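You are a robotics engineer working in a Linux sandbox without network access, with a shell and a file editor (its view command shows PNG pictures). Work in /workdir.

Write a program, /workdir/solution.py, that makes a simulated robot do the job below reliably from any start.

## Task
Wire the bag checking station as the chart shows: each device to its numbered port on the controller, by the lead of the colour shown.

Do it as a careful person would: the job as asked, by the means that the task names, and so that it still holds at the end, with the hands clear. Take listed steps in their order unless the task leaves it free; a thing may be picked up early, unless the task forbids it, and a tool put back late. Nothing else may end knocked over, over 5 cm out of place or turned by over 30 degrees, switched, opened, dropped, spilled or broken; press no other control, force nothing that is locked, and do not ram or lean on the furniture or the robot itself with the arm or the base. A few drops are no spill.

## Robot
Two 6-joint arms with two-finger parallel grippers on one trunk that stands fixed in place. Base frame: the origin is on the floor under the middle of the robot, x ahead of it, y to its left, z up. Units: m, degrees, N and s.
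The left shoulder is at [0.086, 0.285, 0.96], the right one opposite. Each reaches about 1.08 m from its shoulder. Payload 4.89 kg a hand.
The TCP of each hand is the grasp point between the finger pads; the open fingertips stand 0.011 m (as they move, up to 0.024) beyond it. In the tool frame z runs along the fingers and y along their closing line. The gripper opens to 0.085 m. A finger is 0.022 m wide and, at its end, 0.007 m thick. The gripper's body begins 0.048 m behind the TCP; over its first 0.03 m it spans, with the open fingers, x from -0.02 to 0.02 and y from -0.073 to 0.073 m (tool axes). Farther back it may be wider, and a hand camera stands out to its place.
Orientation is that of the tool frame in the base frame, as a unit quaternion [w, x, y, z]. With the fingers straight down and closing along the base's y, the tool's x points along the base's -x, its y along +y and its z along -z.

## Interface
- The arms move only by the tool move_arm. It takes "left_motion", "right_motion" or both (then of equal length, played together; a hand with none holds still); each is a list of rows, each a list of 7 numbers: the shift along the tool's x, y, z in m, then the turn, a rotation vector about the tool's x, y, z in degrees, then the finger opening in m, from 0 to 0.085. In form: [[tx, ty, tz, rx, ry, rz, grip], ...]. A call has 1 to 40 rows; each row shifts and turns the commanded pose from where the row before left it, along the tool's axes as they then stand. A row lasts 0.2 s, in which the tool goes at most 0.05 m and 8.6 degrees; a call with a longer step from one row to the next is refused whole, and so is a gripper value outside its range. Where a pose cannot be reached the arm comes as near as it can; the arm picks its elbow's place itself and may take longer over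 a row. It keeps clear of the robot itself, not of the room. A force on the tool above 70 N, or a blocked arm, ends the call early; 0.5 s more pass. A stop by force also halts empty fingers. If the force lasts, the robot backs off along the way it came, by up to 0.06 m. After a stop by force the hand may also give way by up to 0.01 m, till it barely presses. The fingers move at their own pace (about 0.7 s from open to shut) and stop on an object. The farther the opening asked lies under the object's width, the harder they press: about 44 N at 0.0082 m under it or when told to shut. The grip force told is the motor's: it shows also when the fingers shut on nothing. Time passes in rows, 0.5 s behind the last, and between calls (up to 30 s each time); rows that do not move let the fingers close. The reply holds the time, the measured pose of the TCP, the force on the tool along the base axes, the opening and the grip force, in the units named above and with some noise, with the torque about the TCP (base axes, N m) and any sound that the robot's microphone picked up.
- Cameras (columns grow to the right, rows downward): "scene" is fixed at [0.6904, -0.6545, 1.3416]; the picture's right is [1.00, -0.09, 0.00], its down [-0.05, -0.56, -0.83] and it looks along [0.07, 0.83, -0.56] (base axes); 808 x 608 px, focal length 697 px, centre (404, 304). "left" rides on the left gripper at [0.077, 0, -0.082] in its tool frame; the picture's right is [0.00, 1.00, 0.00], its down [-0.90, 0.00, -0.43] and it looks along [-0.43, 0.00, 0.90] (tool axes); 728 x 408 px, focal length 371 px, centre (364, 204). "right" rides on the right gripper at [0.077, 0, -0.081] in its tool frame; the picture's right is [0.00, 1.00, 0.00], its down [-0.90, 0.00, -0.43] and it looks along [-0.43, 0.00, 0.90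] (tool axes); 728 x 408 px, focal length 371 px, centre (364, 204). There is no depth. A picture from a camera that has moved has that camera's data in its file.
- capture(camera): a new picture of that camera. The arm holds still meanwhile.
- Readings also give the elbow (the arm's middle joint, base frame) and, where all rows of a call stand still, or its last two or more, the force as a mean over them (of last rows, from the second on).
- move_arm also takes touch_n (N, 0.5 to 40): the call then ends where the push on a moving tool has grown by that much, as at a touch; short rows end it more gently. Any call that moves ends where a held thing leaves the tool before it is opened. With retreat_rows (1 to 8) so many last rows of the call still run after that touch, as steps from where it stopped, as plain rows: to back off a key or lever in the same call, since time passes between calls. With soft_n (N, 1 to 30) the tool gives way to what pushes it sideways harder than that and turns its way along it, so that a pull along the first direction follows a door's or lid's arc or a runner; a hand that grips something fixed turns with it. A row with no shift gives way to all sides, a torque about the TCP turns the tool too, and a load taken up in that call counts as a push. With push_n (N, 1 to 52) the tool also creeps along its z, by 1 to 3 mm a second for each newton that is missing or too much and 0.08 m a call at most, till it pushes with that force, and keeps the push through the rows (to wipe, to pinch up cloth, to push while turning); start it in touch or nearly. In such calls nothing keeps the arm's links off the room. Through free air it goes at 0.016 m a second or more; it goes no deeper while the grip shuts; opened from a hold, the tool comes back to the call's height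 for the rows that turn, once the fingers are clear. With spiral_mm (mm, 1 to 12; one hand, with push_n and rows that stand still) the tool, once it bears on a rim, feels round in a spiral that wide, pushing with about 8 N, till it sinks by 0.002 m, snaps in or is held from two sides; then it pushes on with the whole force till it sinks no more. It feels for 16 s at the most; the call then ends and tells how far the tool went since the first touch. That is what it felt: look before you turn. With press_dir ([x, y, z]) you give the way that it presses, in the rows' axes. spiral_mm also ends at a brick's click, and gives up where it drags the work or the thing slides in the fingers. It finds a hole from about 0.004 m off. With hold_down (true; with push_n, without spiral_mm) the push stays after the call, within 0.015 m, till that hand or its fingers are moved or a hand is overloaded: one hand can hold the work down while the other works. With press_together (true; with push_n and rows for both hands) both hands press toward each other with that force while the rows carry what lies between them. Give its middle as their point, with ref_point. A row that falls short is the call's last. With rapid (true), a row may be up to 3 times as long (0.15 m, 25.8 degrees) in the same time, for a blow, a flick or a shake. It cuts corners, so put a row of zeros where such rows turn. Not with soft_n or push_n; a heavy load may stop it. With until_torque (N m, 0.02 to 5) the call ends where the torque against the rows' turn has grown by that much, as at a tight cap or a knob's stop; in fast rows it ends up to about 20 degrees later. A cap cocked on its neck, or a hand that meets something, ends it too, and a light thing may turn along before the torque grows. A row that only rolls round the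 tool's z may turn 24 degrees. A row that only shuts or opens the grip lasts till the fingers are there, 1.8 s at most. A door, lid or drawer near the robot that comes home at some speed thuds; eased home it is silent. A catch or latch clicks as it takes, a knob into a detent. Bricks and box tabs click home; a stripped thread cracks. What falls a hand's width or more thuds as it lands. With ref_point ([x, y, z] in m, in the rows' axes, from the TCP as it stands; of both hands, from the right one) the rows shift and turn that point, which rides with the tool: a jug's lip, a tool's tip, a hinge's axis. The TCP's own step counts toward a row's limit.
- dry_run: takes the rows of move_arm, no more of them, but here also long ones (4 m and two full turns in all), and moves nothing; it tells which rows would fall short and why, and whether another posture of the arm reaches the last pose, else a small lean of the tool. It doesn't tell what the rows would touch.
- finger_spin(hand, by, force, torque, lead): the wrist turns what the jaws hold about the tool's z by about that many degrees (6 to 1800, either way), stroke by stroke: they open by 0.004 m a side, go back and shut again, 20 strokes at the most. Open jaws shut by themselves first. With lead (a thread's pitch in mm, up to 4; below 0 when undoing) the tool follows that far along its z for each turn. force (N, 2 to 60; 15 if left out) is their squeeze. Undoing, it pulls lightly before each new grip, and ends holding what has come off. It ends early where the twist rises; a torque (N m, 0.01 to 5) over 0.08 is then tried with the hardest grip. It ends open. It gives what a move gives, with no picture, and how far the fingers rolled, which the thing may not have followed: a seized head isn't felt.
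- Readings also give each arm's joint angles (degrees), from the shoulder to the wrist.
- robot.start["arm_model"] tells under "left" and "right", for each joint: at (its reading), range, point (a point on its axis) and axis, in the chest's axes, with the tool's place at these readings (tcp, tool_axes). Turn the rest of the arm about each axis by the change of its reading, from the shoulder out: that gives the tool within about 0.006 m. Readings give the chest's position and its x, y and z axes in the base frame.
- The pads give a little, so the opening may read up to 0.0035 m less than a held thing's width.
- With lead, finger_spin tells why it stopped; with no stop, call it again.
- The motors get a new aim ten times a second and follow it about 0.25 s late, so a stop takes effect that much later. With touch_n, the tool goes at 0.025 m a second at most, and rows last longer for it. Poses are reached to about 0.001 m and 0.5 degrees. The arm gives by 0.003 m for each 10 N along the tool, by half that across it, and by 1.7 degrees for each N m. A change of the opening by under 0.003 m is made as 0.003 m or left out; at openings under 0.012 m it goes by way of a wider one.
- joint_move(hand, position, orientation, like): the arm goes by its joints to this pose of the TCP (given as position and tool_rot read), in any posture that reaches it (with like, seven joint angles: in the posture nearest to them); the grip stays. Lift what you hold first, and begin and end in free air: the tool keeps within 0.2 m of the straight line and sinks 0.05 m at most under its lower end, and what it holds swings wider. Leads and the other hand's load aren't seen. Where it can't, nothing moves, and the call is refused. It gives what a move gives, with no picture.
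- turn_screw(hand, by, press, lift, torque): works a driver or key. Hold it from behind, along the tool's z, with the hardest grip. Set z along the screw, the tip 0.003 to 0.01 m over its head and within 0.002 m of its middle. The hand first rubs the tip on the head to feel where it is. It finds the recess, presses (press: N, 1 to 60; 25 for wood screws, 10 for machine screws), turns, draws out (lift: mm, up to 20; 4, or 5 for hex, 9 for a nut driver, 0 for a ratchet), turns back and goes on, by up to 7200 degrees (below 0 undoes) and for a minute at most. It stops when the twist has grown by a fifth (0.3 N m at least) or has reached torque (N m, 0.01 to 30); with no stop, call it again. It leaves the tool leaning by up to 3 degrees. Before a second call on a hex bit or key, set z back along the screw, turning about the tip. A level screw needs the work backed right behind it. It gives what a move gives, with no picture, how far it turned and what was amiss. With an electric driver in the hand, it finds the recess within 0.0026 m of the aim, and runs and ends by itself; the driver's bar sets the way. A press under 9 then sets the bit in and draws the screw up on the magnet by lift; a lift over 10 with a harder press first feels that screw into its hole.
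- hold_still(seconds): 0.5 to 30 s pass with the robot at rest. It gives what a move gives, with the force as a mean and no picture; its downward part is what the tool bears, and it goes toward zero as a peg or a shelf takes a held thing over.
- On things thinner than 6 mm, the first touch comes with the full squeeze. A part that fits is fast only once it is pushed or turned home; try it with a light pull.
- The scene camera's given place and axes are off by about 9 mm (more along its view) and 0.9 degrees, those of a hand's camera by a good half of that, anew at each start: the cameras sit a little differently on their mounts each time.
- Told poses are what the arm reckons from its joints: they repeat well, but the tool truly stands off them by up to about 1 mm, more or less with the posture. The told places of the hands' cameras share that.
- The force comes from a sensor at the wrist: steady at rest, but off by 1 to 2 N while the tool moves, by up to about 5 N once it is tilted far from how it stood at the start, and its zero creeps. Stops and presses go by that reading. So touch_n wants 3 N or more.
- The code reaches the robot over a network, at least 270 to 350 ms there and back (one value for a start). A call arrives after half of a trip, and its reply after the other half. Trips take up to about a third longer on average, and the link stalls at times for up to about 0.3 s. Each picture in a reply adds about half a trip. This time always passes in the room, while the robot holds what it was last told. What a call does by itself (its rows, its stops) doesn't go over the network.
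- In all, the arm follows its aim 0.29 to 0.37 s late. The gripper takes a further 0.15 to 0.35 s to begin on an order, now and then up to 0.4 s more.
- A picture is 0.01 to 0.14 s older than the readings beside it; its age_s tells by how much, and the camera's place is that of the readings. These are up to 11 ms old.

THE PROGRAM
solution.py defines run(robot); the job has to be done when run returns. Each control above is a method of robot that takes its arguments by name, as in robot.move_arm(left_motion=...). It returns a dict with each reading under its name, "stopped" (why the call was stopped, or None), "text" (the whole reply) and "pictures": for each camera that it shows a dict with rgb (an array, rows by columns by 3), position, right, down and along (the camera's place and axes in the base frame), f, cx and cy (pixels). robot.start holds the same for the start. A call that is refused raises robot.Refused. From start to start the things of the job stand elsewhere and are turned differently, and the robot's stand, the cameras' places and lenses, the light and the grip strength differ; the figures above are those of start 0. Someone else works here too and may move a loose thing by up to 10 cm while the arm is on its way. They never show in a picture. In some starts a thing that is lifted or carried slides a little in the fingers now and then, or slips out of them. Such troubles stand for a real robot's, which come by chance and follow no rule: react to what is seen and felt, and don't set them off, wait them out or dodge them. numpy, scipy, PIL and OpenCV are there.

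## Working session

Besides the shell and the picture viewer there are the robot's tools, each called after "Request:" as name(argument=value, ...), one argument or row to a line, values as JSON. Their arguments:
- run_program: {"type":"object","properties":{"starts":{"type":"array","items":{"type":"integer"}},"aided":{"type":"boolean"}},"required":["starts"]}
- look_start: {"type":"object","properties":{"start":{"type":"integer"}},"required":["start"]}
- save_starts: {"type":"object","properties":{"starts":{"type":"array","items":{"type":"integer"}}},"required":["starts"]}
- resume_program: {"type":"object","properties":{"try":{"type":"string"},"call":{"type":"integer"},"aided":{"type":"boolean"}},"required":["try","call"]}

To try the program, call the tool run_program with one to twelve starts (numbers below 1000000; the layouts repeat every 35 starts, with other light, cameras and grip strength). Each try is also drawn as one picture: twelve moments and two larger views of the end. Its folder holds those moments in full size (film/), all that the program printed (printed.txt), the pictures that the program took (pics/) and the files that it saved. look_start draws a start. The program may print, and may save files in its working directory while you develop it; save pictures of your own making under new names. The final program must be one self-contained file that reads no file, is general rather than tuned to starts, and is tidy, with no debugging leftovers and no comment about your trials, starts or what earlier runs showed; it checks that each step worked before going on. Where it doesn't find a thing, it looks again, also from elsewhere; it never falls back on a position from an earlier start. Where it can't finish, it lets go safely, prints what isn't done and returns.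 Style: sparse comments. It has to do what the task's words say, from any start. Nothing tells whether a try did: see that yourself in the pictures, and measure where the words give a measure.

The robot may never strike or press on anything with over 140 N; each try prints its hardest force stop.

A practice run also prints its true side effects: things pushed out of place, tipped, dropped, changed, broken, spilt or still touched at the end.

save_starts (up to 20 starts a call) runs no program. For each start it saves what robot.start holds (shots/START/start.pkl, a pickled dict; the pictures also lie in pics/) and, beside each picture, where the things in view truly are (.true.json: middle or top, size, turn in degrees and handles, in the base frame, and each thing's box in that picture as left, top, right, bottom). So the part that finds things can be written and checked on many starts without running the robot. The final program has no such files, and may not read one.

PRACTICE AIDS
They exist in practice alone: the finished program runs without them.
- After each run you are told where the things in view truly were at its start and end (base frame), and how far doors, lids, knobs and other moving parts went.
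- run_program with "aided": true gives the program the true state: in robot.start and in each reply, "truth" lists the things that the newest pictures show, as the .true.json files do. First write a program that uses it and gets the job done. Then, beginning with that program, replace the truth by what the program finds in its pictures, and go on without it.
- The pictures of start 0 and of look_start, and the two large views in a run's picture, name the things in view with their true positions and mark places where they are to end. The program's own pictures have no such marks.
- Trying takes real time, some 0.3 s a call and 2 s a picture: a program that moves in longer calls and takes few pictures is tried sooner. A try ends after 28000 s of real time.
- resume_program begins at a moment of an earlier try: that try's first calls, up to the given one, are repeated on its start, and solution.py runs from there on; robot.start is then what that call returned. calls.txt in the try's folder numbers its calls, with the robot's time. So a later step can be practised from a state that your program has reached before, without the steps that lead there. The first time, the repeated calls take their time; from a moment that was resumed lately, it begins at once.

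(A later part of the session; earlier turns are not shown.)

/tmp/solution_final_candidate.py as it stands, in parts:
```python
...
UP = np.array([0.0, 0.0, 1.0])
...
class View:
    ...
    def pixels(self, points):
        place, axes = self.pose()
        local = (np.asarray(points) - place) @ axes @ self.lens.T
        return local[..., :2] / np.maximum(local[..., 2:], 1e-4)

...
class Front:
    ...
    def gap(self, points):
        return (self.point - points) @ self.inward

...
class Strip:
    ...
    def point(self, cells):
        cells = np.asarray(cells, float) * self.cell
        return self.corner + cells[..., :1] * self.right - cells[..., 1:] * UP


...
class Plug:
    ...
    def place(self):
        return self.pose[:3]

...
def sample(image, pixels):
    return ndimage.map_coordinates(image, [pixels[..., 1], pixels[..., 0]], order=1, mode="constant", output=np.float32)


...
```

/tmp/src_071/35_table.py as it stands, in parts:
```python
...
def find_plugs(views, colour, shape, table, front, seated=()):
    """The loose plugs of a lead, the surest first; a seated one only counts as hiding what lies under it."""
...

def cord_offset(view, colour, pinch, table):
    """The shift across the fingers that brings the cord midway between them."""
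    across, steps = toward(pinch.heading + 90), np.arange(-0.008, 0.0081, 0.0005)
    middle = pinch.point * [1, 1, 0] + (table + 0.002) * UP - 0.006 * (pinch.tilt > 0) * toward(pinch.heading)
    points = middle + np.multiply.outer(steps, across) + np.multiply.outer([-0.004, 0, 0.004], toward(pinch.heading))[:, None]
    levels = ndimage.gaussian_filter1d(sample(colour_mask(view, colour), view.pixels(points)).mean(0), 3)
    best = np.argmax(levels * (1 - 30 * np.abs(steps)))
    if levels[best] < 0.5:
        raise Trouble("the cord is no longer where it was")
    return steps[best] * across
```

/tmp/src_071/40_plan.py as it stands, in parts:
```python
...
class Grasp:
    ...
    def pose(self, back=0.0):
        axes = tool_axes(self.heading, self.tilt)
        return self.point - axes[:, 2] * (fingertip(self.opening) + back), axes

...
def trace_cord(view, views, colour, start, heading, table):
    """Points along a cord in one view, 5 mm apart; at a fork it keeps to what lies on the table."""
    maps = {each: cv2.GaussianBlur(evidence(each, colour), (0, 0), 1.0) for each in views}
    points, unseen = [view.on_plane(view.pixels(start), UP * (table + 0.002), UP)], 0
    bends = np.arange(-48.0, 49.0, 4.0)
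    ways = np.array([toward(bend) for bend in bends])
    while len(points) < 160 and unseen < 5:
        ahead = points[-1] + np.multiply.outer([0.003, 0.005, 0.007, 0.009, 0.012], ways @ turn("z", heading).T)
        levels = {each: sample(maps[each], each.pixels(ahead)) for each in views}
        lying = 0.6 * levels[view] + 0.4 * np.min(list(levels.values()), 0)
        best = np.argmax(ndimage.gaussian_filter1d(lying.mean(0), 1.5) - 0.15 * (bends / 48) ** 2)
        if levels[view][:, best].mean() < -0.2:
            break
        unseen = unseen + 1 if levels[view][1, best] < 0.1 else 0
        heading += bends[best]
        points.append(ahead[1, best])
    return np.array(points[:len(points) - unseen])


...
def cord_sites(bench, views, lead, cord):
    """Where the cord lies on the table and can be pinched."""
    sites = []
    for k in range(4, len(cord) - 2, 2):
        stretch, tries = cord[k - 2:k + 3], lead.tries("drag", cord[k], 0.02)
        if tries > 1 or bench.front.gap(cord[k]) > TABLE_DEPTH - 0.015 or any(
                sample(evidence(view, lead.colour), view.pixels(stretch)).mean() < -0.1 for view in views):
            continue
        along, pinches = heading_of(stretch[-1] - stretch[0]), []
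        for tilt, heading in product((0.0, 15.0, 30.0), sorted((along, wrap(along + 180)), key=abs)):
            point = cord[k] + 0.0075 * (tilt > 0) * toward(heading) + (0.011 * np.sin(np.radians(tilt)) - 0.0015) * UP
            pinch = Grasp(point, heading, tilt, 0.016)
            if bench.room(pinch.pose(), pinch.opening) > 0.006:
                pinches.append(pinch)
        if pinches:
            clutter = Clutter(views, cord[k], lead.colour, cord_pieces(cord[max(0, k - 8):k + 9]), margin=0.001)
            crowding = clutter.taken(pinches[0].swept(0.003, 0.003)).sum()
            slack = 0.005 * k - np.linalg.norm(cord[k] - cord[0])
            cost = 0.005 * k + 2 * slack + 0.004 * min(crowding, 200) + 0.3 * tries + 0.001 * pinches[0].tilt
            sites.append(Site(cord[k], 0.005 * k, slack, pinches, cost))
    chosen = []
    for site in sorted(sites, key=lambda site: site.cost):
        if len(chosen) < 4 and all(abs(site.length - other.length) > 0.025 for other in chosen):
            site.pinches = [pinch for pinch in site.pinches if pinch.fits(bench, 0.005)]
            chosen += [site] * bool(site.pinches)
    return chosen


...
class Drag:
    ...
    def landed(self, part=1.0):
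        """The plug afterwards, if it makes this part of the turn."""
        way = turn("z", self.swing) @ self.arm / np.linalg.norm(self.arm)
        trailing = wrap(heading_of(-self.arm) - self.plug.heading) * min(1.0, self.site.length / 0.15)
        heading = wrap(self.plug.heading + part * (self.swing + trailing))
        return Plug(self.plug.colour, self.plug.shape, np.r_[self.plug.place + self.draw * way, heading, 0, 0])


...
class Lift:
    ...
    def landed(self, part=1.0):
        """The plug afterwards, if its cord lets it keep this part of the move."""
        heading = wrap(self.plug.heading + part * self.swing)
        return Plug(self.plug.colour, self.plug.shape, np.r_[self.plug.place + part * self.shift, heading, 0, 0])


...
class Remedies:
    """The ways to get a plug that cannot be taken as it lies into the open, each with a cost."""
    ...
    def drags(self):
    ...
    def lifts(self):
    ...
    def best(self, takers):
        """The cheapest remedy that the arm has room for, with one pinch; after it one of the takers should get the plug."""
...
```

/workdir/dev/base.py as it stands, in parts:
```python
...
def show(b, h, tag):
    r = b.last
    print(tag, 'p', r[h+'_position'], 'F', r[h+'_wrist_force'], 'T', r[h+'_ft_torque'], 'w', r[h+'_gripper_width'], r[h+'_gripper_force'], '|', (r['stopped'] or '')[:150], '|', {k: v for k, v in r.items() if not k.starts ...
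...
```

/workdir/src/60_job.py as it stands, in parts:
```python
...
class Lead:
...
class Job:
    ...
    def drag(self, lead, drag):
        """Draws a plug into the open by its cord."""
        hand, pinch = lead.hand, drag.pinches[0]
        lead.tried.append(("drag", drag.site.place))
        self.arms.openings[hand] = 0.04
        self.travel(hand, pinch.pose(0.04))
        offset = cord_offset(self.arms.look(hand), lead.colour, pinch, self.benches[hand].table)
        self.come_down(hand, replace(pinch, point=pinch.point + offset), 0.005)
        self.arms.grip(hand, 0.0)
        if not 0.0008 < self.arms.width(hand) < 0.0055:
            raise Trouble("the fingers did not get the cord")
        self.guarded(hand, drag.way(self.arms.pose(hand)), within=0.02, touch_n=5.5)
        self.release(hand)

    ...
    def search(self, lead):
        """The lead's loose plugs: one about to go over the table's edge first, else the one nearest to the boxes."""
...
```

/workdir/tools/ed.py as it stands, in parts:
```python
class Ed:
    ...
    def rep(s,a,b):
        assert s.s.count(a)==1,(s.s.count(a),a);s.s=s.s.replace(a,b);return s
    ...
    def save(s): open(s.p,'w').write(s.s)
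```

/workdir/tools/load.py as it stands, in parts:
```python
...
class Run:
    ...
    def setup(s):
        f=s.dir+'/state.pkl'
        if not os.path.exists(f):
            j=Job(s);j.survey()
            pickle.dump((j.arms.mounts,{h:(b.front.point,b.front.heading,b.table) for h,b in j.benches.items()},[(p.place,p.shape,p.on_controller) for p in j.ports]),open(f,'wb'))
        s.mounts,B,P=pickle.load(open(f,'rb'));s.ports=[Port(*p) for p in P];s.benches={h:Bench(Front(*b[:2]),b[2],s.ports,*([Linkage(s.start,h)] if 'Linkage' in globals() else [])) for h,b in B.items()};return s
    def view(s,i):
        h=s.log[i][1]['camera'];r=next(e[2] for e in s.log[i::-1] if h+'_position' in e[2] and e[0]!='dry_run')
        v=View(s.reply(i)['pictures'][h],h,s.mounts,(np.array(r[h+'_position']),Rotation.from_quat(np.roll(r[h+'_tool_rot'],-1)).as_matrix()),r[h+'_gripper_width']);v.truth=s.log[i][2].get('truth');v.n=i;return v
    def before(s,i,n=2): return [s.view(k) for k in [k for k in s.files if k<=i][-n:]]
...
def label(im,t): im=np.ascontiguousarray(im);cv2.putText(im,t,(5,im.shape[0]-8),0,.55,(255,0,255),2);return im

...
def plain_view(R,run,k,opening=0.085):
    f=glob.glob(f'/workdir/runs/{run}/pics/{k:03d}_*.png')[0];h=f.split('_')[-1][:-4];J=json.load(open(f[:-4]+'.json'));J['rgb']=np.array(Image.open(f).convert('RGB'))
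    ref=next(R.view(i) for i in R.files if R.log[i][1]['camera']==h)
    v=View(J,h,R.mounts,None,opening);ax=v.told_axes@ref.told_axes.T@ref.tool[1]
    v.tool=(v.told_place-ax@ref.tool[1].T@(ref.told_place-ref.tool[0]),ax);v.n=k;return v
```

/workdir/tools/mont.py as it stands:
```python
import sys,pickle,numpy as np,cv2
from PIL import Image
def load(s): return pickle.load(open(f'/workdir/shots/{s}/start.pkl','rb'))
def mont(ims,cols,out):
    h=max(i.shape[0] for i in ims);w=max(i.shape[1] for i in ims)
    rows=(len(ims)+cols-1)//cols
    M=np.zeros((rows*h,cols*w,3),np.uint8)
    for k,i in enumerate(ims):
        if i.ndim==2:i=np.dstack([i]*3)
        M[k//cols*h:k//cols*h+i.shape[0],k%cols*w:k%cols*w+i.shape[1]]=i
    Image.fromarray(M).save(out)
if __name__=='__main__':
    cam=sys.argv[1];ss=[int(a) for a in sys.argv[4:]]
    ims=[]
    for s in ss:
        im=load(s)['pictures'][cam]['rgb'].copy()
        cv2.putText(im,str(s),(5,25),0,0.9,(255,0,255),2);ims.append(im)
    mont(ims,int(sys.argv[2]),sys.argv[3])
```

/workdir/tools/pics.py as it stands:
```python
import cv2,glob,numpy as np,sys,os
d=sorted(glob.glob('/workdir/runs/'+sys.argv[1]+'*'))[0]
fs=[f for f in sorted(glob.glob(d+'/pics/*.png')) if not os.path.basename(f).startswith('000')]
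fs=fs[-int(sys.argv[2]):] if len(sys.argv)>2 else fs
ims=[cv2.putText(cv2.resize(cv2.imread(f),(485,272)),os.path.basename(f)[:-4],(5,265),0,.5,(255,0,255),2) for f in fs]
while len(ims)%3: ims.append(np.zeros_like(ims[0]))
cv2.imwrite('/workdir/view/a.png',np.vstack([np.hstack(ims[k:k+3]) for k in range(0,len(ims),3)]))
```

Request:
resume_program(
  try="074_start434",
  call=259,
)

```text
start 434: the program ran to its end; ended at 705 s after 41 calls; force stops 0; side effects: none; picture: runs/076_start434/film.png
truly, at the start (base frame, m): blue lead middle [0.74, 0.445, 0.743]; blue plug middle [0.661, 0.334, 0.747], turned 155.0 degrees; blue plug middle [0.704, 0.313, 0.747], turned 155.0 degrees; yellow lead middle [0.772, -0.046, 0.743]; yellow plug middle [0.68, 0.094, 0.747], turned 28.0 degrees; yellow plug middle [0.712, 0.102, 0.747], turned 25.0 degrees; red lead middle [0.83, 0.463, 0.743]; red plug middle [0.763, 0.312, 0.747], turned 164.0 degrees; red plug middle [0.81, 0.299, 0.747], turned 164.0 degrees; green lead middle [0.826, -0.031, 0.744]; green plug middle [0.818, 0.105, 0.747], turned -2.0 degrees; green plug middle [0.861, 0.102, 0.747], turned -7.0 degrees
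truly, at the end (base frame, m): blue lead middle [0.782, 0.385, 0.759]; blue plug middle [0.872, 0.286, 0.778], turned -92.0 degrees; blue plug middle [0.872, 0.414, 0.778], turned -87.0 degrees; yellow lead middle [0.765, 0.058, 0.773]; yellow plug middle [0.871, 0.235, 0.778], turned -90.0 degrees; yellow plug middle [0.87, -0.134, 0.778], turned -93.0 degrees; red lead middle [0.785, 0.397, 0.765]; red plug middle [0.871, 0.185, 0.778], turned 90.0 degrees; red plug middle [0.87, 0.555, 0.779], turned -90.0 degrees; green lead middle [0.778, 0.053, 0.779]; green plug middle [0.872, 0.134, 0.779], turned 94.0 degrees; green plug middle [0.843, 0.113, 0.755], turned 90.0 degrees; cracked wheel middle [0.771, -0.54, 0.824], turned -90.0 degrees
green lead: the plug is no longer where it was
green lead: the plug is no longer where it was
green lead: the fingers came down on something
green lead: no way to take a plug was found
Not done: the blue lead is not home in the controller's port 1
Not done: the blue lead is not home in its device
Not done: the yellow lead is not home in the controller's port 2
Not done: the yellow lead is not home in its device
Not done: the red lead is not home in the controller's port 3
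Not done: the red lead is not home in its device
Not done: the green lead is not home in the controller's port 4
Not done: the green lead is not home in its device
```

```bash
cd /workdir && cat runs/076_start434/trace.txt | cut -c1-170; python tools/pics.py 076_start434 18
```

```text
  0 STEP green
  6   find_plugs  -> g(0.8419,0.1202,0.7541 h11 p-24 r15 f0.50) 
  6   plan_grasp  -> None 
  6   plan_grasp  -> None 
  6   best  -> L(G(0.841,0.120 h11 t45 w0.025 c540) swing22 draw0 -> g(0.8269,0.0752,0.7541 h33 p0 r0 f0.00)) 
  8   !! look_again the plug is no longer where it was
 10   comes_free  -> True 
 10 STEP green
 16   find_plugs  -> g(0.8420,0.1204,0.7539 h11 p-24 r16 f0.52) 
 16   plan_grasp  -> None 
 16   plan_grasp  -> None 
 16   best  -> L(G(0.848,0.122 h11 t45 w0.025 c696) swing22 draw0 -> g(0.8270,0.0754,0.7539 h33 p0 r0 f0.00)) 
 18   !! look_again the plug is no longer where it was
 20   comes_free  -> True 
 20 STEP green
 26   find_plugs  -> g(0.8419,0.1201,0.7542 h11 p-24 r15 f0.48) 
 26   plan_grasp  -> None 
 26   plan_grasp  -> None 
 26   best  -> L(G(0.848,0.121 h11 t30 w0.025 c769) swing44 draw0 -> g(0.7669,0.1351,0.7542 h56 p0 r0 f0.00)) 
 28   look_again  -> g(0.8424,0.1202,0.7545 h11 p-24 r18 f0.68) 
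 31   feel  -> True [0.8316 0.118  0.7774] F[-1.2, 1.3, 0.7]
 31   !! come_down the fingers came down on something
 33   comes_free  -> True 
 33 STEP green
 39   find_plugs  -> g(0.8429,0.1137,0.7551 h7 p-26 r15 f0.52) 
 39   plan_grasp  -> None 
 39   plan_grasp  -> None 
 39   best  -> None 
 39   best  -> None 
 39   !! step no way to take a plug was found
 41 END t 704.5 cpu 6.4
```

View /workdir/view/a.png

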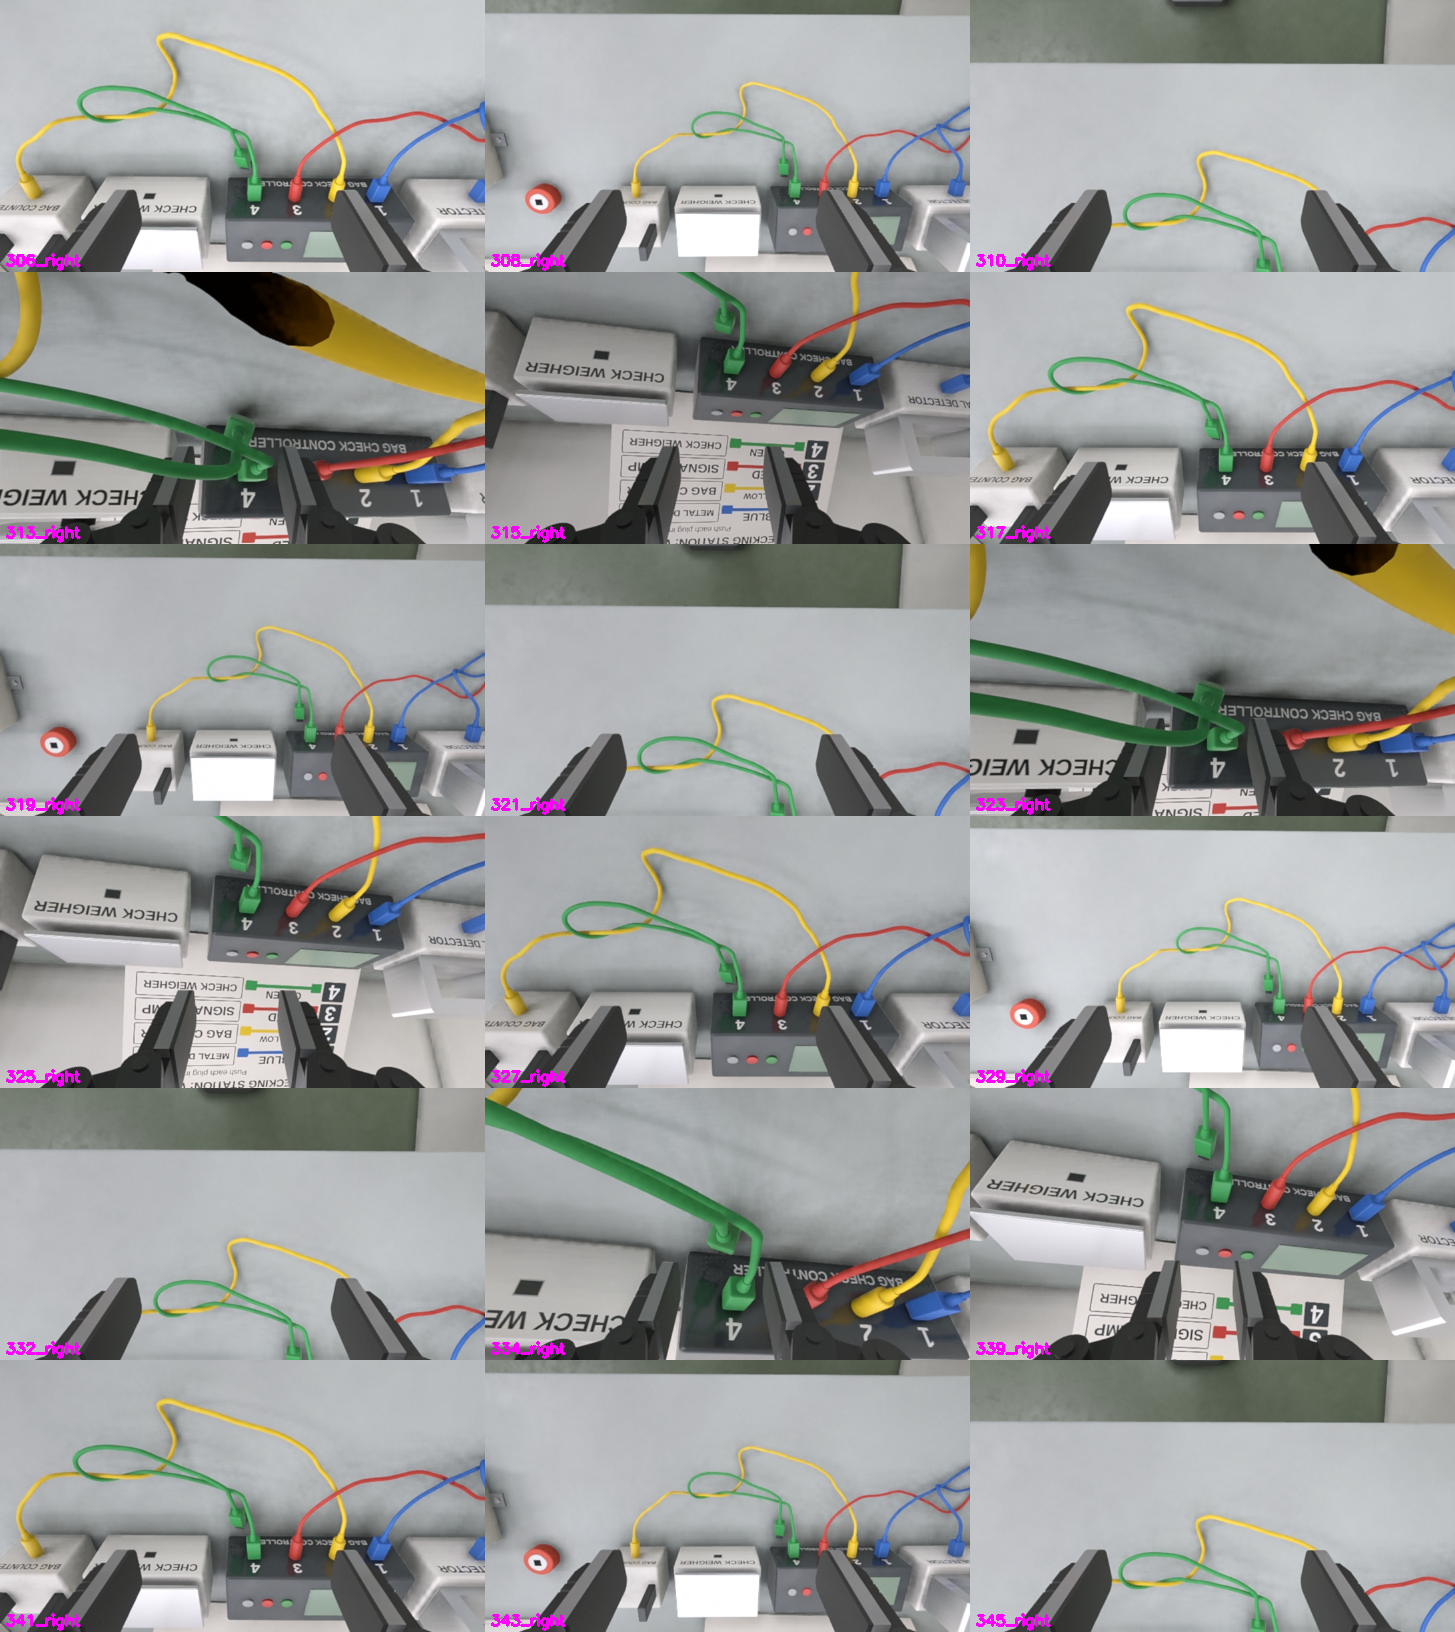

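```bash
cd /workdir && rm -rf /tmp/src_074 && cp -r src /tmp/src_074 && python - <<'E'
exec(open('tools/ed.py').read())
e=Ed('src/40_plan.py')
e.rep('''    return np.array(points[:len(points) - unseen])
''','''    return raise_cord(np.array(points[:len(points) - unseen]), view.pose()[0], maps)


def raise_cord(cord, eye, maps):
    """Moves a cord's points from the table toward the eye, along the smoothest line that all views show."""
    steps = np.arange(30)
    points = cord[:, None] + (eye - cord)[:, None] * (0.002 * steps / (eye[2] - cord[:, 2:]))[..., None]
    shown = sum(sample(level, view.pixels(points)) for view, level in maps.items()) - 0.15 * (steps > 0) - 0.005 * steps
    bend = 0.1 * (steps - steps[:, None]) ** 2
    for k in range(1, len(cord)):
        shown[k] += (shown[k - 1] - bend).max(1)
    line = [np.argmax(shown[-1])]
    for row in shown[-2::-1]:
        line.append(np.argmax(row - bend[line[-1]]))
    return points[np.arange(len(cord)), line[::-1]]
''')
e.rep('''    """Where the cord lies on the table and can be pinched."""''','''    """Where the cord can be pinched, best where it lies on the table."""''')
e.rep('''            cost = 0.005 * k + 2 * slack + 0.004 * min(crowding, 200) + 0.3 * tries + 0.001 * pinches[0].tilt
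''','''            aloft = cord[k][2] > bench.table + 0.005
            cost = 0.005 * k + 2 * slack + 0.004 * min(crowding, 200) + 0.3 * tries + 0.001 * pinches[0].tilt + 0.25 * aloft
''')
e.save()
Ed('src/35_table.py').rep("def cord_offset(view, colour, pinch, table):","def cord_offset(view, colour, pinch, height):").rep("+ (table + 0.002) * UP - 0.006 * (pinch.tilt > 0)","+ height * UP - 0.006 * (pinch.tilt > 0)").save()
Ed('src/60_job.py').rep("lead.colour, pinch, self.benches[hand].table)","lead.colour, pinch, drag.site.place[2])").save()
E
cat > tools/t_air2.py <<'E'
exec(open('/workdir/tools/load.py').read())
R=Run('075_start434').setup();B=R.benches['right']
for k,c in zip((0,1,2,3,4,5,7),'red blue blue yellow red green yellow'.split()): R.ports[k].seated=c
seat=[B.seat(R.ports[5],'green')];lead=Lead('green',4,[R.ports[5],R.ports[6]],'right');ims=[]
for tri in ((305,307,309),(329,332,334),(374,376,378),(518,520,522)):
    V=[plain_view(R,'074_start434',k) for k in tri];V=[V[1],V[0],V[2]]
    p=find_plugs(V,'green','square',B.table,B.front,seat)[0]
    M=Remedies(B,V,lead,p);print(tri,np.round((M.cord[:,2]-B.table)*1e3).astype(int).tolist())
    S=cord_sites(B,V,lead,M.cord);print('  ',[(s.length,round(s.cost,2),round(s.place[2],3)) for s in S])
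    print('  ',min([c for c,_ in M.drags()],default=None),min([c for c,_ in M.lifts()],default=None));b=M.best([B]);print('  ',type(b).__name__,b and (b.pinches[0].point,b.swing,getattr(b,'draw',0),b.landed().pose))
    for v in V:
        im=v.rgb.copy()
        for q in v.pixels(M.cord): cv2.circle(im,tuple(q.round().astype(int)),1,(255,0,255),-1)
        for s in S: cv2.circle(im,tuple(v.pixels(s.place).round().astype(int)),5,(0,0,255),1)
        ims.append(im[60:,90:600])
mont(ims,3,'/workdir/view/a.png')
E
python tools/t_air2.py
```

```text
(305, 307, 309) [30, 32, 34, 38, 42, 46, 48, 50, 52, 52, 54, 54, 54, 52, 50, 48, 48, 48, 48, 46, 46, 46, 46, 46, 46, 46, 46, 46, 46, 46, 46, 46, 46, 46, 46, 46, 46, 46, 46, 44, 44, 44, 42, 42, 42, 40, 38, 36, 34, 32, 30, 30, 28, 26, 26, 26, 26, 26, 26, 26, 26, 26, 26, 26, 26, 26, 28, 28, 28, 28, 28, 28, 28, 26, 26, 26, 26, 28, 30, 32, 36, 38, 40, 42, 44, 46, 46, 46, 48, 50, 52, 56, 58, 60, 60, 60]
   [(0.05, np.float64(0.28), np.float64(0.793)), (0.08, np.float64(0.34), np.float64(0.787)), (0.16, np.float64(0.47), np.float64(0.785)), (0.19, np.float64(0.52), np.float64(0.785))]
   0.8619199665593478 1.013161480801551
   Drag (array([0.7597, 0.0716, 0.7855]), np.float64(-15.0), 0.03, array([0.813 , 0.1123, 0.7543, 6.3653, 0.    , 0.    ]))
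(329, 332, 334) [26, 28, 30, 32, 34, 36, 38, 40, 42, 42, 42, 42, 42, 42, 40, 40, 40, 38, 38, 38, 38, 38, 38, 38, 38, 38, 38, 38, 38, 38, 38, 38, 38, 38, 38, 38, 38, 38, 38, 40, 40, 40, 40, 40, 40, 40, 38, 38, 36, 34, 32, 30, 28, 26, 24, 22, 22, 22, 22, 22, 22, 22, 22, 22, 22, 22, 22, 22, 22, 22, 22, 22, 22, 22, 22, 22, 24, 24, 24, 24, 26, 26, 28, 30, 30, 32, 34, 34, 36, 38, 40, 44, 46, 50, 54, 56, 54, 54]
   [(0.05, np.float64(0.31), np.float64(0.781)), (0.08, np.float64(0.35), np.float64(0.779)), (0.15, np.float64(0.46), np.float64(0.777)), (0.18, np.float64(0.51), np.float64(0.777))]
   0.9115697928037966 1.3344780657569253
   Drag (array([0.7552, 0.0773, 0.7775]), np.float64(0.0), 0.03, array([ 0.811 ,  0.1051,  0.7527, 16.6114,  0.    ,  0.    ]))
(374, 376, 378) [22, 22, 22, 24, 26, 28, 30, 32, 34, 34, 34, 34, 34, 34, 34, 34, 32, 32, 32, 32, 32, 32, 32, 32, 32, 32, 32, 32, 32, 32, 34, 34, 34, 34, 34, 34, 34, 34, 34, 34, 36, 36, 36, 36, 36, 38, 38, 38, 38, 36, 34, 34, 32, 32, 30, 28, 26, 26, 26, 26, 26, 26, 24, 24, 24, 24, 22, 20, 20, 20, 20, 20, 20, 20, 20, 20, 20, 20, 20, 20, 20, 20, 20, 22, 24, 26, 28, 28, 28, 30, 32, 34, 34, 30, 28, 28, 28, 28, 28]
   [(0.06, np.float64(0.31), np.float64(0.773)), (0.09, np.float64(0.37), np.float64(0.771)), (0.03, np.float64(0.46), np.float64(0.769)), (0.15, np.float64(0.46), np.float64(0.773))]
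   0.889373762441108 1.3358595340946888
   Drag (array([0.7537, 0.0698, 0.7695]), np.float64(0.0), 0.03, array([ 0.8125,  0.1017,  0.7512, 17.9676,  0.    ,  0.    ]))
(518, 520, 522) [18, 20, 22, 24, 26, 30, 32, 34, 34, 34, 34, 34, 34, 34, 34, 34, 32, 32, 32, 32, 32, 32, 32, 32, 32, 32, 32, 32, 32, 32, 32, 32, 32, 32, 32, 34, 34, 34, 34, 34, 36, 38, 38, 38, 38, 38, 38, 38, 36, 36, 34, 32, 32, 30, 28, 28, 28, 28, 28, 28, 26, 24, 24, 24, 22, 22, 22, 20, 20, 20, 20, 20, 20, 20, 20, 20, 20, 20, 20, 20, 20, 22, 22, 24, 24, 26, 28, 30, 30, 32, 32, 32, 32, 32, 32, 34, 34, 34]
   [(0.05, np.float64(0.3), np.float64(0.773)), (0.08, np.float64(0.35), np.float64(0.771)), (0.14, np.float64(0.44), np.float64(0.771)), (0.17, np.float64(0.48), np.float64(0.771))]
   0.9099929450447541 0.6354434450494517
   Lift (array([0.8384, 0.1246, 0.7482]), np.float64(23.95360729857532), 0, array([ 0.7804,  0.1549,  0.746 , 33.5215,  0.    ,  0.    ]))
```

View /workdir/view/a.png

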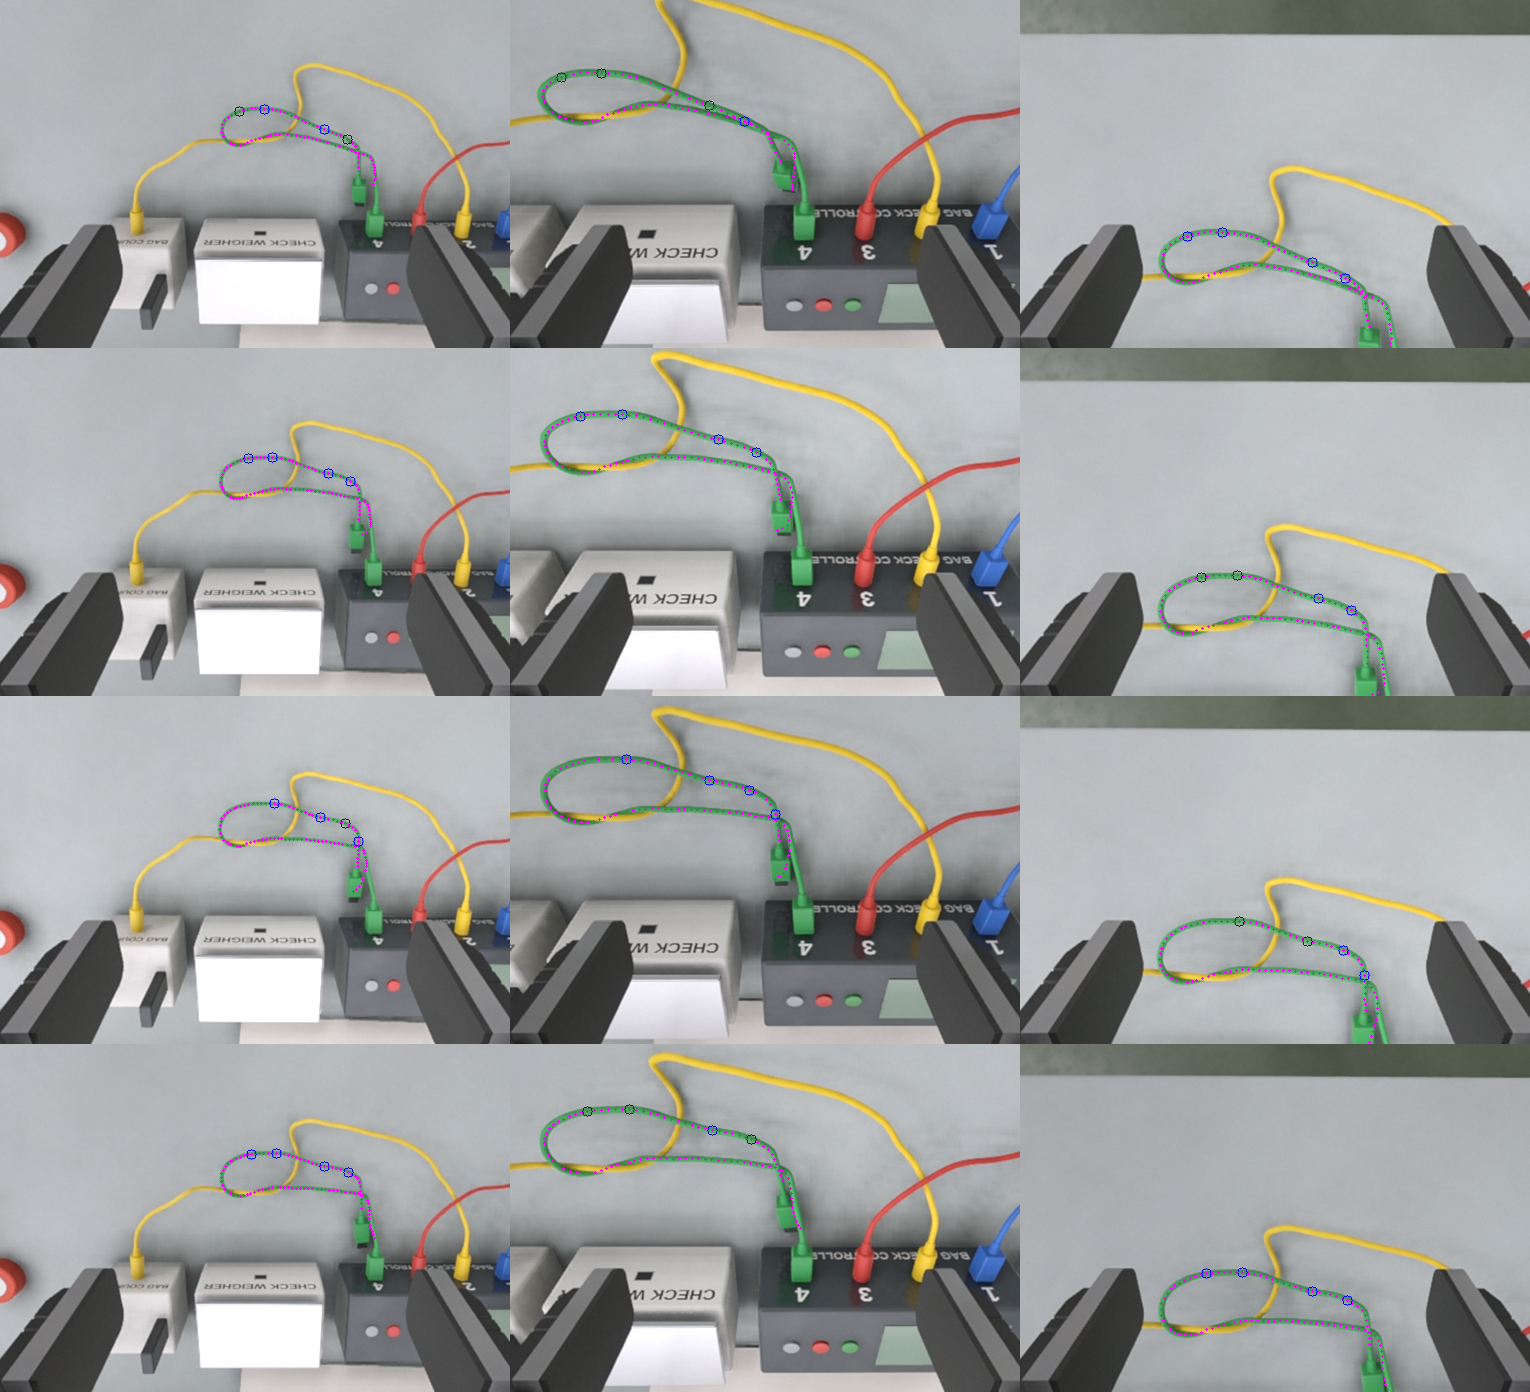

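```bash
cd /workdir && cat tools/t_steps.py; ls runs | grep -E "^0(5[4-9]|7[01])" | tr '\n' ' '; nproc
```

```text
# overview pictures (flattened) at each step of a run: t_steps.py run [from] [to]
exec(open('/workdir/tools/load.py').read())
import re
ims=[]
for arg in sys.argv[1:]:
    run,*ab=arg.split(':');a,b=(list(map(int,ab))+[0,9999])[:2] if len(ab)!=1 else (int(ab[0]),9999)
    R=Run(run);R.start=pickle.load(open('/workdir/runs/026_start102/log.pkl','rb'))[0][2];R.setup();L=open(R.dir+'/trace.txt').read().split('\n');last=None
    for i,l in enumerate(L):
        if 'find_plugs' in l and i and not ('LEADS' in ' '.join(L[max(0,i-4):i]) and 'STEP' not in ' '.join(L[max(0,i-2):i])):
            n=int(l.split()[0])
            key=re.sub(r'(0\.\d\d)\d\d|h\S+ p\S+ r\S+ f\S+',r'\1',l[4:])
            if not a<=n<=b or key==last: continue
            last=key;v=R.before(n,3)[1];im=top(v);t=''
            for m in re.finditer(r'\w\(([-.\d]+),([-.\d]+),([-.\d]+) h(\S+)',l): dplug(im,Plug('red','round',np.array([*map(float,m.groups()),0,0])),(255,255,255))
            for m in L[i+1:i+12]:
                if 'STEP' in m: break
                if ' best ' in m and 'G(' in m:
                    g=re.search(r'G\(([-.\d]+),([-.\d]+) h(\S+) t(\S+)',m);x,y,h,ti=map(float,g.groups());dgrasp(im,Grasp(np.array([x,y,.74]),h,ti,.016),(255,255,0))
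                    q=re.search(r'-> \w\(([-.\d]+),([-.\d]+),([-.\d]+) h(\S+)',m);dplug(im,Plug('red','round',np.array([*map(float,q.groups()),0,0])),(255,128,0));t=' '.join(re.search(r'(swing\S+) (draw\S+)',m).groups());break
                if 'CONNECT' in m: g=re.search(r'\w\(([-.\d]+),([-.\d]+),([-.\d]+) h(\S+)',m);x,y,z,h=map(float,g.groups());dgrasp(im,Grasp(np.array([x,y,.74]),h,20,.03),(0,0,0));t=m.split()[2]+' '+m.split()[-1];break
            ims.append(label(cv2.resize(crop(im,v.hand),None,fx=.7,fy=.7,interpolation=cv2.INTER_AREA),f'{run[-2:]}:{n} {t}'))
mont(ims,3,'/workdir/view/a.png')
054_start296 054_start297 054_start298 054_start300 054_start301 054_start303 054_start304 054_start306 054_start308 054_start310 054_start314 054_start329 055_start306 056_start294 057_start296 058_start294 059_start341 059_start364 070_start341 070_start376 071_start330 071_start331 071_start332 071_start333 071_start334 071_start335 071_start336 071_start337 071_start344 071_start353 071_start362 071_start399 2
```

```bash
cd /workdir && cat > tools/t_cmp.py <<'E'
exec(open('/workdir/tools/load.py').read())
import re
new_raise=raise_cord;ims=[]
def d(b): return 'None' if b is None else f"{type(b).__name__[0]}({b.pinches[0].point.round(3)} sw{b.swing:.0f} {getattr(b,'draw','')} {'s%.2f'%b.site.length if isinstance(b,Drag) else ''})"
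for run in sys.argv[1:]:
    R=Run(run).setup();L=open(R.dir+'/trace.txt').read().split('\n');P=R.ports
    leads={'blue':Lead('blue',1,[P[2],P[1]],'left'),'yellow':Lead('yellow',2,[P[3],P[7]],'right'),'red':Lead('red',3,[P[4],P[0]],'left'),'green':Lead('green',4,[P[5],P[6]],'right')}
    col=None;pend=None
    for i,l in enumerate(L):
        if ' STEP ' in l: col=l.split()[2]
        if ' CONNECT ' in l: y=float(re.search(r'P\(([-.\d]+)',l).group(1));pend=min(P,key=lambda p:abs(p.place[1]-y))
        if 'snap' in l and pend is not None: pend.seated=col
        if col and ' best ' in l and 'G(' in l:
            n=int(l.split()[0]);V=R.before(n,3);V=[V[1],V[0],V[2]];lead=leads[col];B=R.benches[lead.hand]
            ps=find_plugs(V,col,lead.shape,B.table,B.front,[B.seat(p,col) for p in lead.ports if p.seated])
            if not ps: continue
            p=min(ps,key=lambda p:B.front.gap(p.place));out=[]
            for f in (lambda c,e,m:c,new_raise):
                raise_cord=f;M=Remedies(B,V,lead,p);out.append(M.best([B]))
            same=d(out[0])==d(out[1])
            print(run[-3:],n,col,'same' if same else 'DIFF',d(out[0]),'' if same else d(out[1]),'maxh',round((M.cord[:,2].max()-B.table)*1e3),flush=True)
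            if not same and isinstance(out[1],Drag) and out[1].site.place[2]>B.table+.003:
                for v in V:
                    im=v.rgb.copy()
                    for q in v.pixels(M.cord): cv2.circle(im,tuple(q.round().astype(int)),1,(255,0,255),-1)
                    cv2.circle(im,tuple(v.pixels(out[1].site.place).round().astype(int)),6,(0,0,0),2);ims.append(label(cv2.resize(im,(546,306)),f'{run[-3:]}:{n}'))
if ims: mont(ims[:18],3,'/workdir/view/a.png')
E
timeout 570 python tools/t_cmp.py $(ls runs | grep -E "^0(7[01]|54)")
```

```text
296 50 red same L([0.829 0.126 0.746] sw-1  )  maxh 2
296 84 red same L([0.696 0.275 0.743] sw23  )  maxh 32
296 118 blue same L([0.731 0.255 0.74 ] sw12  )  maxh 2
296 193 yellow same L([ 0.705 -0.134  0.742] sw3  )  maxh 38
296 229 green same L([ 0.836 -0.036  0.748] sw-17  )  maxh 2
296 296 green DIFF L([0.659 0.018 0.742] sw57  ) L([0.659 0.018 0.742] sw58  ) maxh 22
297 49 green same D([ 0.857 -0.147  0.746] sw-30 0.09 s0.23)  maxh 2
297 147 red same L([0.847 0.273 0.747] sw48  )  maxh 2
297 161 red same D([0.813 0.33  0.74 ] sw45 0.12 s0.05)  maxh 2
297 215 blue same L([0.755 0.132 0.744] sw35  )  maxh 2
298 91 yellow same L([ 0.781 -0.054  0.744] sw12  )  maxh 10
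298 146 red same None  maxh 2
298 160 red same D([0.79  0.545 0.746] sw30 0.07 s0.29)  maxh 2
298 174 red same L([0.805 0.329 0.744] sw38  )  maxh 2
298 208 red same L([0.749 0.319 0.747] sw7  )  maxh 2
298 242 green same L([ 0.859 -0.007  0.749] sw15  )  maxh 12
300 80 yellow same L([ 0.693 -0.124  0.742] sw4  )  maxh 40
300 115 red same D([0.831 0.478 0.743] sw30 0.07 s0.29)  maxh 2
300 149 red same L([0.778 0.232 0.747] sw25  )  maxh 36
300 183 blue same D([0.758 0.192 0.74 ] sw0 0.05 s0.02)  maxh 2
300 217 blue same L([0.717 0.17  0.747] sw18  )  maxh 36
300 252 green same L([0.805 0.023 0.742] sw7  )  maxh 2
301 49 green same D([ 0.866 -0.117  0.746] sw-30 0.09 s0.23)  maxh 2
301 84 green same L([0.747 0.02  0.745] sw-9  )  maxh 36
301 140 yellow same L([ 0.673 -0.072  0.747] sw10  )  maxh 38
301 176 red same L([0.84  0.201 0.746] sw-39  )  maxh 2
301 210 red same L([0.712 0.261 0.746] sw6  )  maxh 34
303 92 red same D([0.827 0.372 0.745] sw60 0.12 s0.07)  maxh 2
303 146 blue same D([0.63  0.372 0.74 ] sw-45 0.03 s0.09)  maxh 2
303 160 blue same D([0.718 0.347 0.74 ] sw-15 0.07 s0.02)  maxh 2
303 195 blue same D([0.812 0.254 0.743] sw-15 0.12 s0.04)  maxh 26
303 209 blue same D([0.84  0.312 0.743] sw15 0.05 s0.03)  maxh 32
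303 266 green same L([0.858 0.062 0.746] sw-10  )  maxh 36
303 282 green same D([0.805 0.058 0.74 ] sw0 0.09 s0.02)  maxh 24
303 296 green same L([0.866 0.023 0.749] sw10  )  maxh 6
304 49 green same L([0.809 0.077 0.741] sw-18  )  maxh 2
306 49 green same L([0.811 0.128 0.744] sw-2  )  maxh 2
306 97 green DIFF L([0.676 0.075 0.742] sw-29  ) L([0.676 0.075 0.742] sw-31  ) maxh 32
306 111 green DIFF D([ 0.724 -0.065  0.741] sw0 0.03 s0.09) D([ 0.724 -0.07   0.753] sw0 0.03 s0.10) maxh 34
306 125 green DIFF D([ 0.731 -0.082  0.741] sw0 0.03 s0.08) D([ 0.728 -0.078  0.751] sw0 0.03 s0.08) maxh 40
306 139 green DIFF L([ 0.699 -0.015  0.742] sw-15  ) L([ 0.699 -0.015  0.742] sw-16  ) maxh 40
306 153 green DIFF L([0.727 0.031 0.742] sw-16  ) L([0.727 0.031 0.742] sw10  ) maxh 42
306 167 green DIFF L([0.771 0.082 0.744] sw19  ) L([0.771 0.082 0.744] sw16  ) maxh 46
306 195 green DIFF L([0.739 0.089 0.742] sw10  ) L([0.739 0.089 0.742] sw8  ) maxh 48
306 297 blue same L([0.709 0.229 0.747] sw18  )  maxh 2
306 412 green DIFF L([ 0.721 -0.002  0.742] sw-8  ) L([ 0.721 -0.002  0.742] sw-11  ) maxh 42
306 440 green DIFF L([ 0.72  -0.022  0.742] sw-17  ) L([ 0.72  -0.022  0.742] sw-12  ) maxh 40
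306 468 green DIFF L([ 0.71  -0.029  0.742] sw-18  ) L([ 0.71  -0.029  0.742] sw-20  ) maxh 38
306 496 green DIFF L([ 0.699 -0.028  0.742] sw-27  ) L([ 0.699 -0.028  0.742] sw-23  ) maxh 42
306 545 green DIFF L([ 0.758 -0.011  0.742] sw1  ) L([ 0.758 -0.011  0.742] sw-3  ) maxh 46
306 572 green DIFF L([ 0.756 -0.029  0.742] sw-11  ) L([ 0.756 -0.029  0.742] sw-16  ) maxh 38
306 583 green DIFF L([ 0.761 -0.025  0.742] sw-12  ) L([ 0.761 -0.025  0.742] sw-15  ) maxh 34
308 131 green same L([0.777 0.004 0.746] sw11  )  maxh 36
308 189 yellow same L([ 0.738 -0.036  0.741] sw5  )  maxh 40
308 224 red same None  maxh 2
308 238 red same D([0.779 0.508 0.746] sw15 0.12 s0.33)  maxh 4
310 50 red same D([0.817 0.498 0.745] sw30 0.09 s0.29)  maxh 2
310 86 red same D([0.813 0.339 0.74 ] sw30 0.03 s0.02)  maxh 28
310 120 blue same L([0.709 0.127 0.744] sw14  )  maxh 2
310 175 green same D([ 0.866 -0.289  0.746] sw-30 0.12 s0.23)  maxh 2
310 229 yellow same L([0.716 0.045 0.747] sw0  )  maxh 2
310 240 yellow same L([0.709 0.046 0.747] sw-0  )  maxh 2
310 251 yellow same L([0.703 0.047 0.744] sw-1  )  maxh 2
310 286 yellow same L([ 0.663 -0.019  0.744] sw2  )  maxh 2
314 56 red same D([0.826 0.521 0.745] sw30 0.05 s0.29)  maxh 2
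314 153 green same D([ 0.858 -0.187  0.746] sw-30 0.05 s0.22)  maxh 2
329 91 red same L([0.81  0.298 0.741] sw-6  )  maxh 2
329 105 red same D([0.822 0.504 0.74 ] sw15 0.03 s0.22)  maxh 2
329 130 red same L([0.756 0.282 0.741] sw12  )  maxh 2
329 164 red same L([0.755 0.401 0.747] sw13  )  maxh 24
329 198 blue same L([0.711 0.326 0.747] sw36  )  maxh 2
329 232 blue same L([0.659 0.322 0.747] sw10  )  maxh 36
329 267 green same D([0.832 0.039 0.744] sw-15 0.12 s0.15)  maxh 12
329 281 green DIFF D([0.792 0.027 0.741] sw-60 0.12 s0.04) D([0.791 0.028 0.743] sw-60 0.12 s0.04) maxh 14
329 295 green same L([0.728 0.136 0.747] sw-14  )  maxh 46
329 329 green DIFF L([0.748 0.103 0.747] sw-12  ) L([0.748 0.103 0.747] sw-18  ) maxh 28
329 359 green DIFF L([0.793 0.104 0.742] sw15  ) L([0.793 0.104 0.742] sw9  ) maxh 30
329 368 green DIFF L([0.793 0.103 0.742] sw15  ) L([0.793 0.103 0.742] sw9  ) maxh 32
329 398 green DIFF L([0.818 0.121 0.745] sw29  ) L([0.818 0.121 0.745] sw19  ) maxh 36
329 427 green DIFF L([0.813 0.07  0.742] sw28  ) L([0.813 0.07  0.742] sw17  ) maxh 46
329 475 green DIFF L([0.782 0.095 0.742] sw5  ) L([0.782 0.095 0.742] sw-3  ) maxh 46
329 489 green DIFF L([0.723 0.024 0.742] sw-55  ) L([0.723 0.024 0.742] sw-54  ) maxh 60
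341 51 green same L([0.81  0.126 0.744] sw-1  )  maxh 2
341 136 yellow same L([0.709 0.036 0.741] sw-8  )  maxh 2
341 161 yellow same L([0.725 0.051 0.741] sw-5  )  maxh 2
341 197 yellow same L([ 0.664 -0.013  0.741] sw2  )  maxh 2
341 276 blue same L([0.71  0.23  0.747] sw18  )  maxh 2
341 312 blue same L([0.665 0.208 0.742] sw-4  )  maxh 20
376 51 green same L([0.81  0.128 0.744] sw-1  )  maxh 2
376 88 green same L([0.677 0.069 0.741] sw-22  )  maxh 38
376 147 yellow same L([ 0.67  -0.044  0.744] sw1  )  maxh 38
376 227 blue same L([0.71  0.229 0.747] sw19  )  maxh 2
376 258 blue same L([0.757 0.216 0.741] sw2  )  maxh 4
376 295 blue same L([0.663 0.206 0.741] sw2  )  maxh 36
330 51 green DIFF D([0.837 0.052 0.746] sw-15 0.07 s0.02) D([0.833 0.044 0.746] sw-15 0.07 s0.03) maxh 6
330 137 yellow same L([0.723 0.029 0.741] sw-51  )  maxh 2
330 175 red same D([0.793 0.279 0.74 ] sw0 0.07 s0.02)  maxh 2
331 52 red same L([0.827 0.134 0.746] sw1  )  maxh 2
331 89 red same L([0.695 0.276 0.744] sw23  )  maxh 36
331 126 blue same L([0.727 0.263 0.741] sw16  )  maxh 2
331 208 yellow same L([ 0.706 -0.134  0.741] sw2  )  maxh 38
331 246 green same L([ 0.836 -0.036  0.747] sw-18  )  maxh 2
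332 51 green same D([ 0.857 -0.147  0.746] sw-30 0.12 s0.23)  maxh 4
332 153 red same L([0.847 0.275 0.747] sw48  )  maxh 2
332 168 red same D([0.814 0.33  0.74 ] sw45 0.12 s0.05)  maxh 2
332 226 blue same L([0.758 0.128 0.747] sw44  )  maxh 2
333 61 yellow same L([ 0.783 -0.053  0.742] sw12  )  maxh 6
333 76 yellow same L([0.752 0.021 0.744] sw-18  )  maxh 2
333 135 red same D([0.811 0.56  0.746] sw30 0.07 s0.31)  maxh 2
333 192 blue same D([0.728 0.184 0.74 ] sw-30 0.07 s0.03)  maxh 2
333 229 blue same L([0.705 0.177 0.747] sw-7  )  maxh 36
333 266 green DIFF D([0.842 0.026 0.746] sw-15 0.05 s0.02) D([0.835 0.018 0.748] sw-15 0.05 s0.03) maxh 6
334 95 red same L([0.836 0.291 0.749] sw13  )  maxh 4
334 110 red same L([0.794 0.316 0.744] sw7  )  maxh 2
334 167 blue same D([0.85  0.408 0.746] sw30 0.09 s0.21)  maxh 2
334 207 blue same L([0.778 0.245 0.747] sw11  )  maxh 2
334 266 yellow same L([0.662 0.028 0.744] sw3  )  maxh 38
335 95 red same D([0.832 0.479 0.743] sw30 0.07 s0.29)  maxh 2
335 131 red same L([0.781 0.236 0.747] sw22  )  maxh 36
335 188 blue same L([0.709 0.188 0.744] sw15  )  maxh 34
335 225 green same L([0.806 0.02  0.741] sw8  )  maxh 6
336 51 green same D([ 0.858 -0.118  0.746] sw-30 0.07 s0.24)  maxh 2
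336 88 green same L([0.743 0.04  0.744] sw-10  )  maxh 38
336 146 yellow same L([ 0.673 -0.071  0.747] sw5  )  maxh 38
336 158 yellow same L([ 0.666 -0.069  0.747] sw8  )  maxh 38
336 199 red same D([0.814 0.253 0.74 ] sw15 0.03 s0.03)  maxh 2
336 268 blue same L([0.706 0.164 0.741] sw-1  )  maxh 2
337 52 red same None  maxh 2
337 67 red same D([0.824 0.432 0.74 ] sw30 0.12 s0.26)  maxh 2
337 124 blue same L([0.703 0.132 0.741] sw3  )  maxh 2
344 52 red same D([0.819 0.515 0.745] sw30 0.07 s0.30)  maxh 2
344 88 red same L([0.775 0.287 0.741] sw14  )  maxh 2
344 147 blue same D([0.682 0.269 0.74 ] sw-15 0.05 s0.02)  maxh 36
344 185 green same D([ 0.823 -0.241  0.74 ] sw-30 0.05 s0.21)  maxh 8
344 221 green DIFF D([ 0.841 -0.067  0.743] sw-15 0.05 s0.03) D([ 0.821 -0.086  0.74 ] sw-15 0.05 s0.05) maxh 38
344 258 yellow same L([0.719 0.051 0.741] sw0  )  maxh 2
344 295 yellow same L([ 0.701 -0.106  0.741] sw-29  )  maxh 8
353 51 green same D([ 0.857 -0.091  0.746] sw-30 0.12 s0.24)  maxh 2
362 51 green same D([ 0.862 -0.151  0.746] sw-30 0.07 s0.23)  maxh 2
399 95 red same L([0.809 0.299 0.741] sw-7  )  maxh 2
399 171 red same None  maxh 2
399 213 blue same L([0.707 0.321 0.741] sw34  )  maxh 2
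399 250 blue same D([0.674 0.379 0.74 ] sw-30 0.07 s0.02)  maxh 36
399 287 green DIFF D([0.814 0.034 0.74 ] sw-15 0.09 s0.15) D([0.829 0.068 0.746] sw-15 0.09 s0.12) maxh 12
399 302 green DIFF D([0.802 0.066 0.74 ] sw0 0.03 s0.03) D([0.798 0.067 0.746] sw0 0.03 s0.03) maxh 14
399 317 green DIFF D([0.784 0.039 0.74 ] sw-60 0.12 s0.04) D([0.783 0.04  0.742] sw-60 0.12 s0.04) maxh 8
399 519 red same L([0.829 0.55  0.747] sw28  )  maxh 32
```

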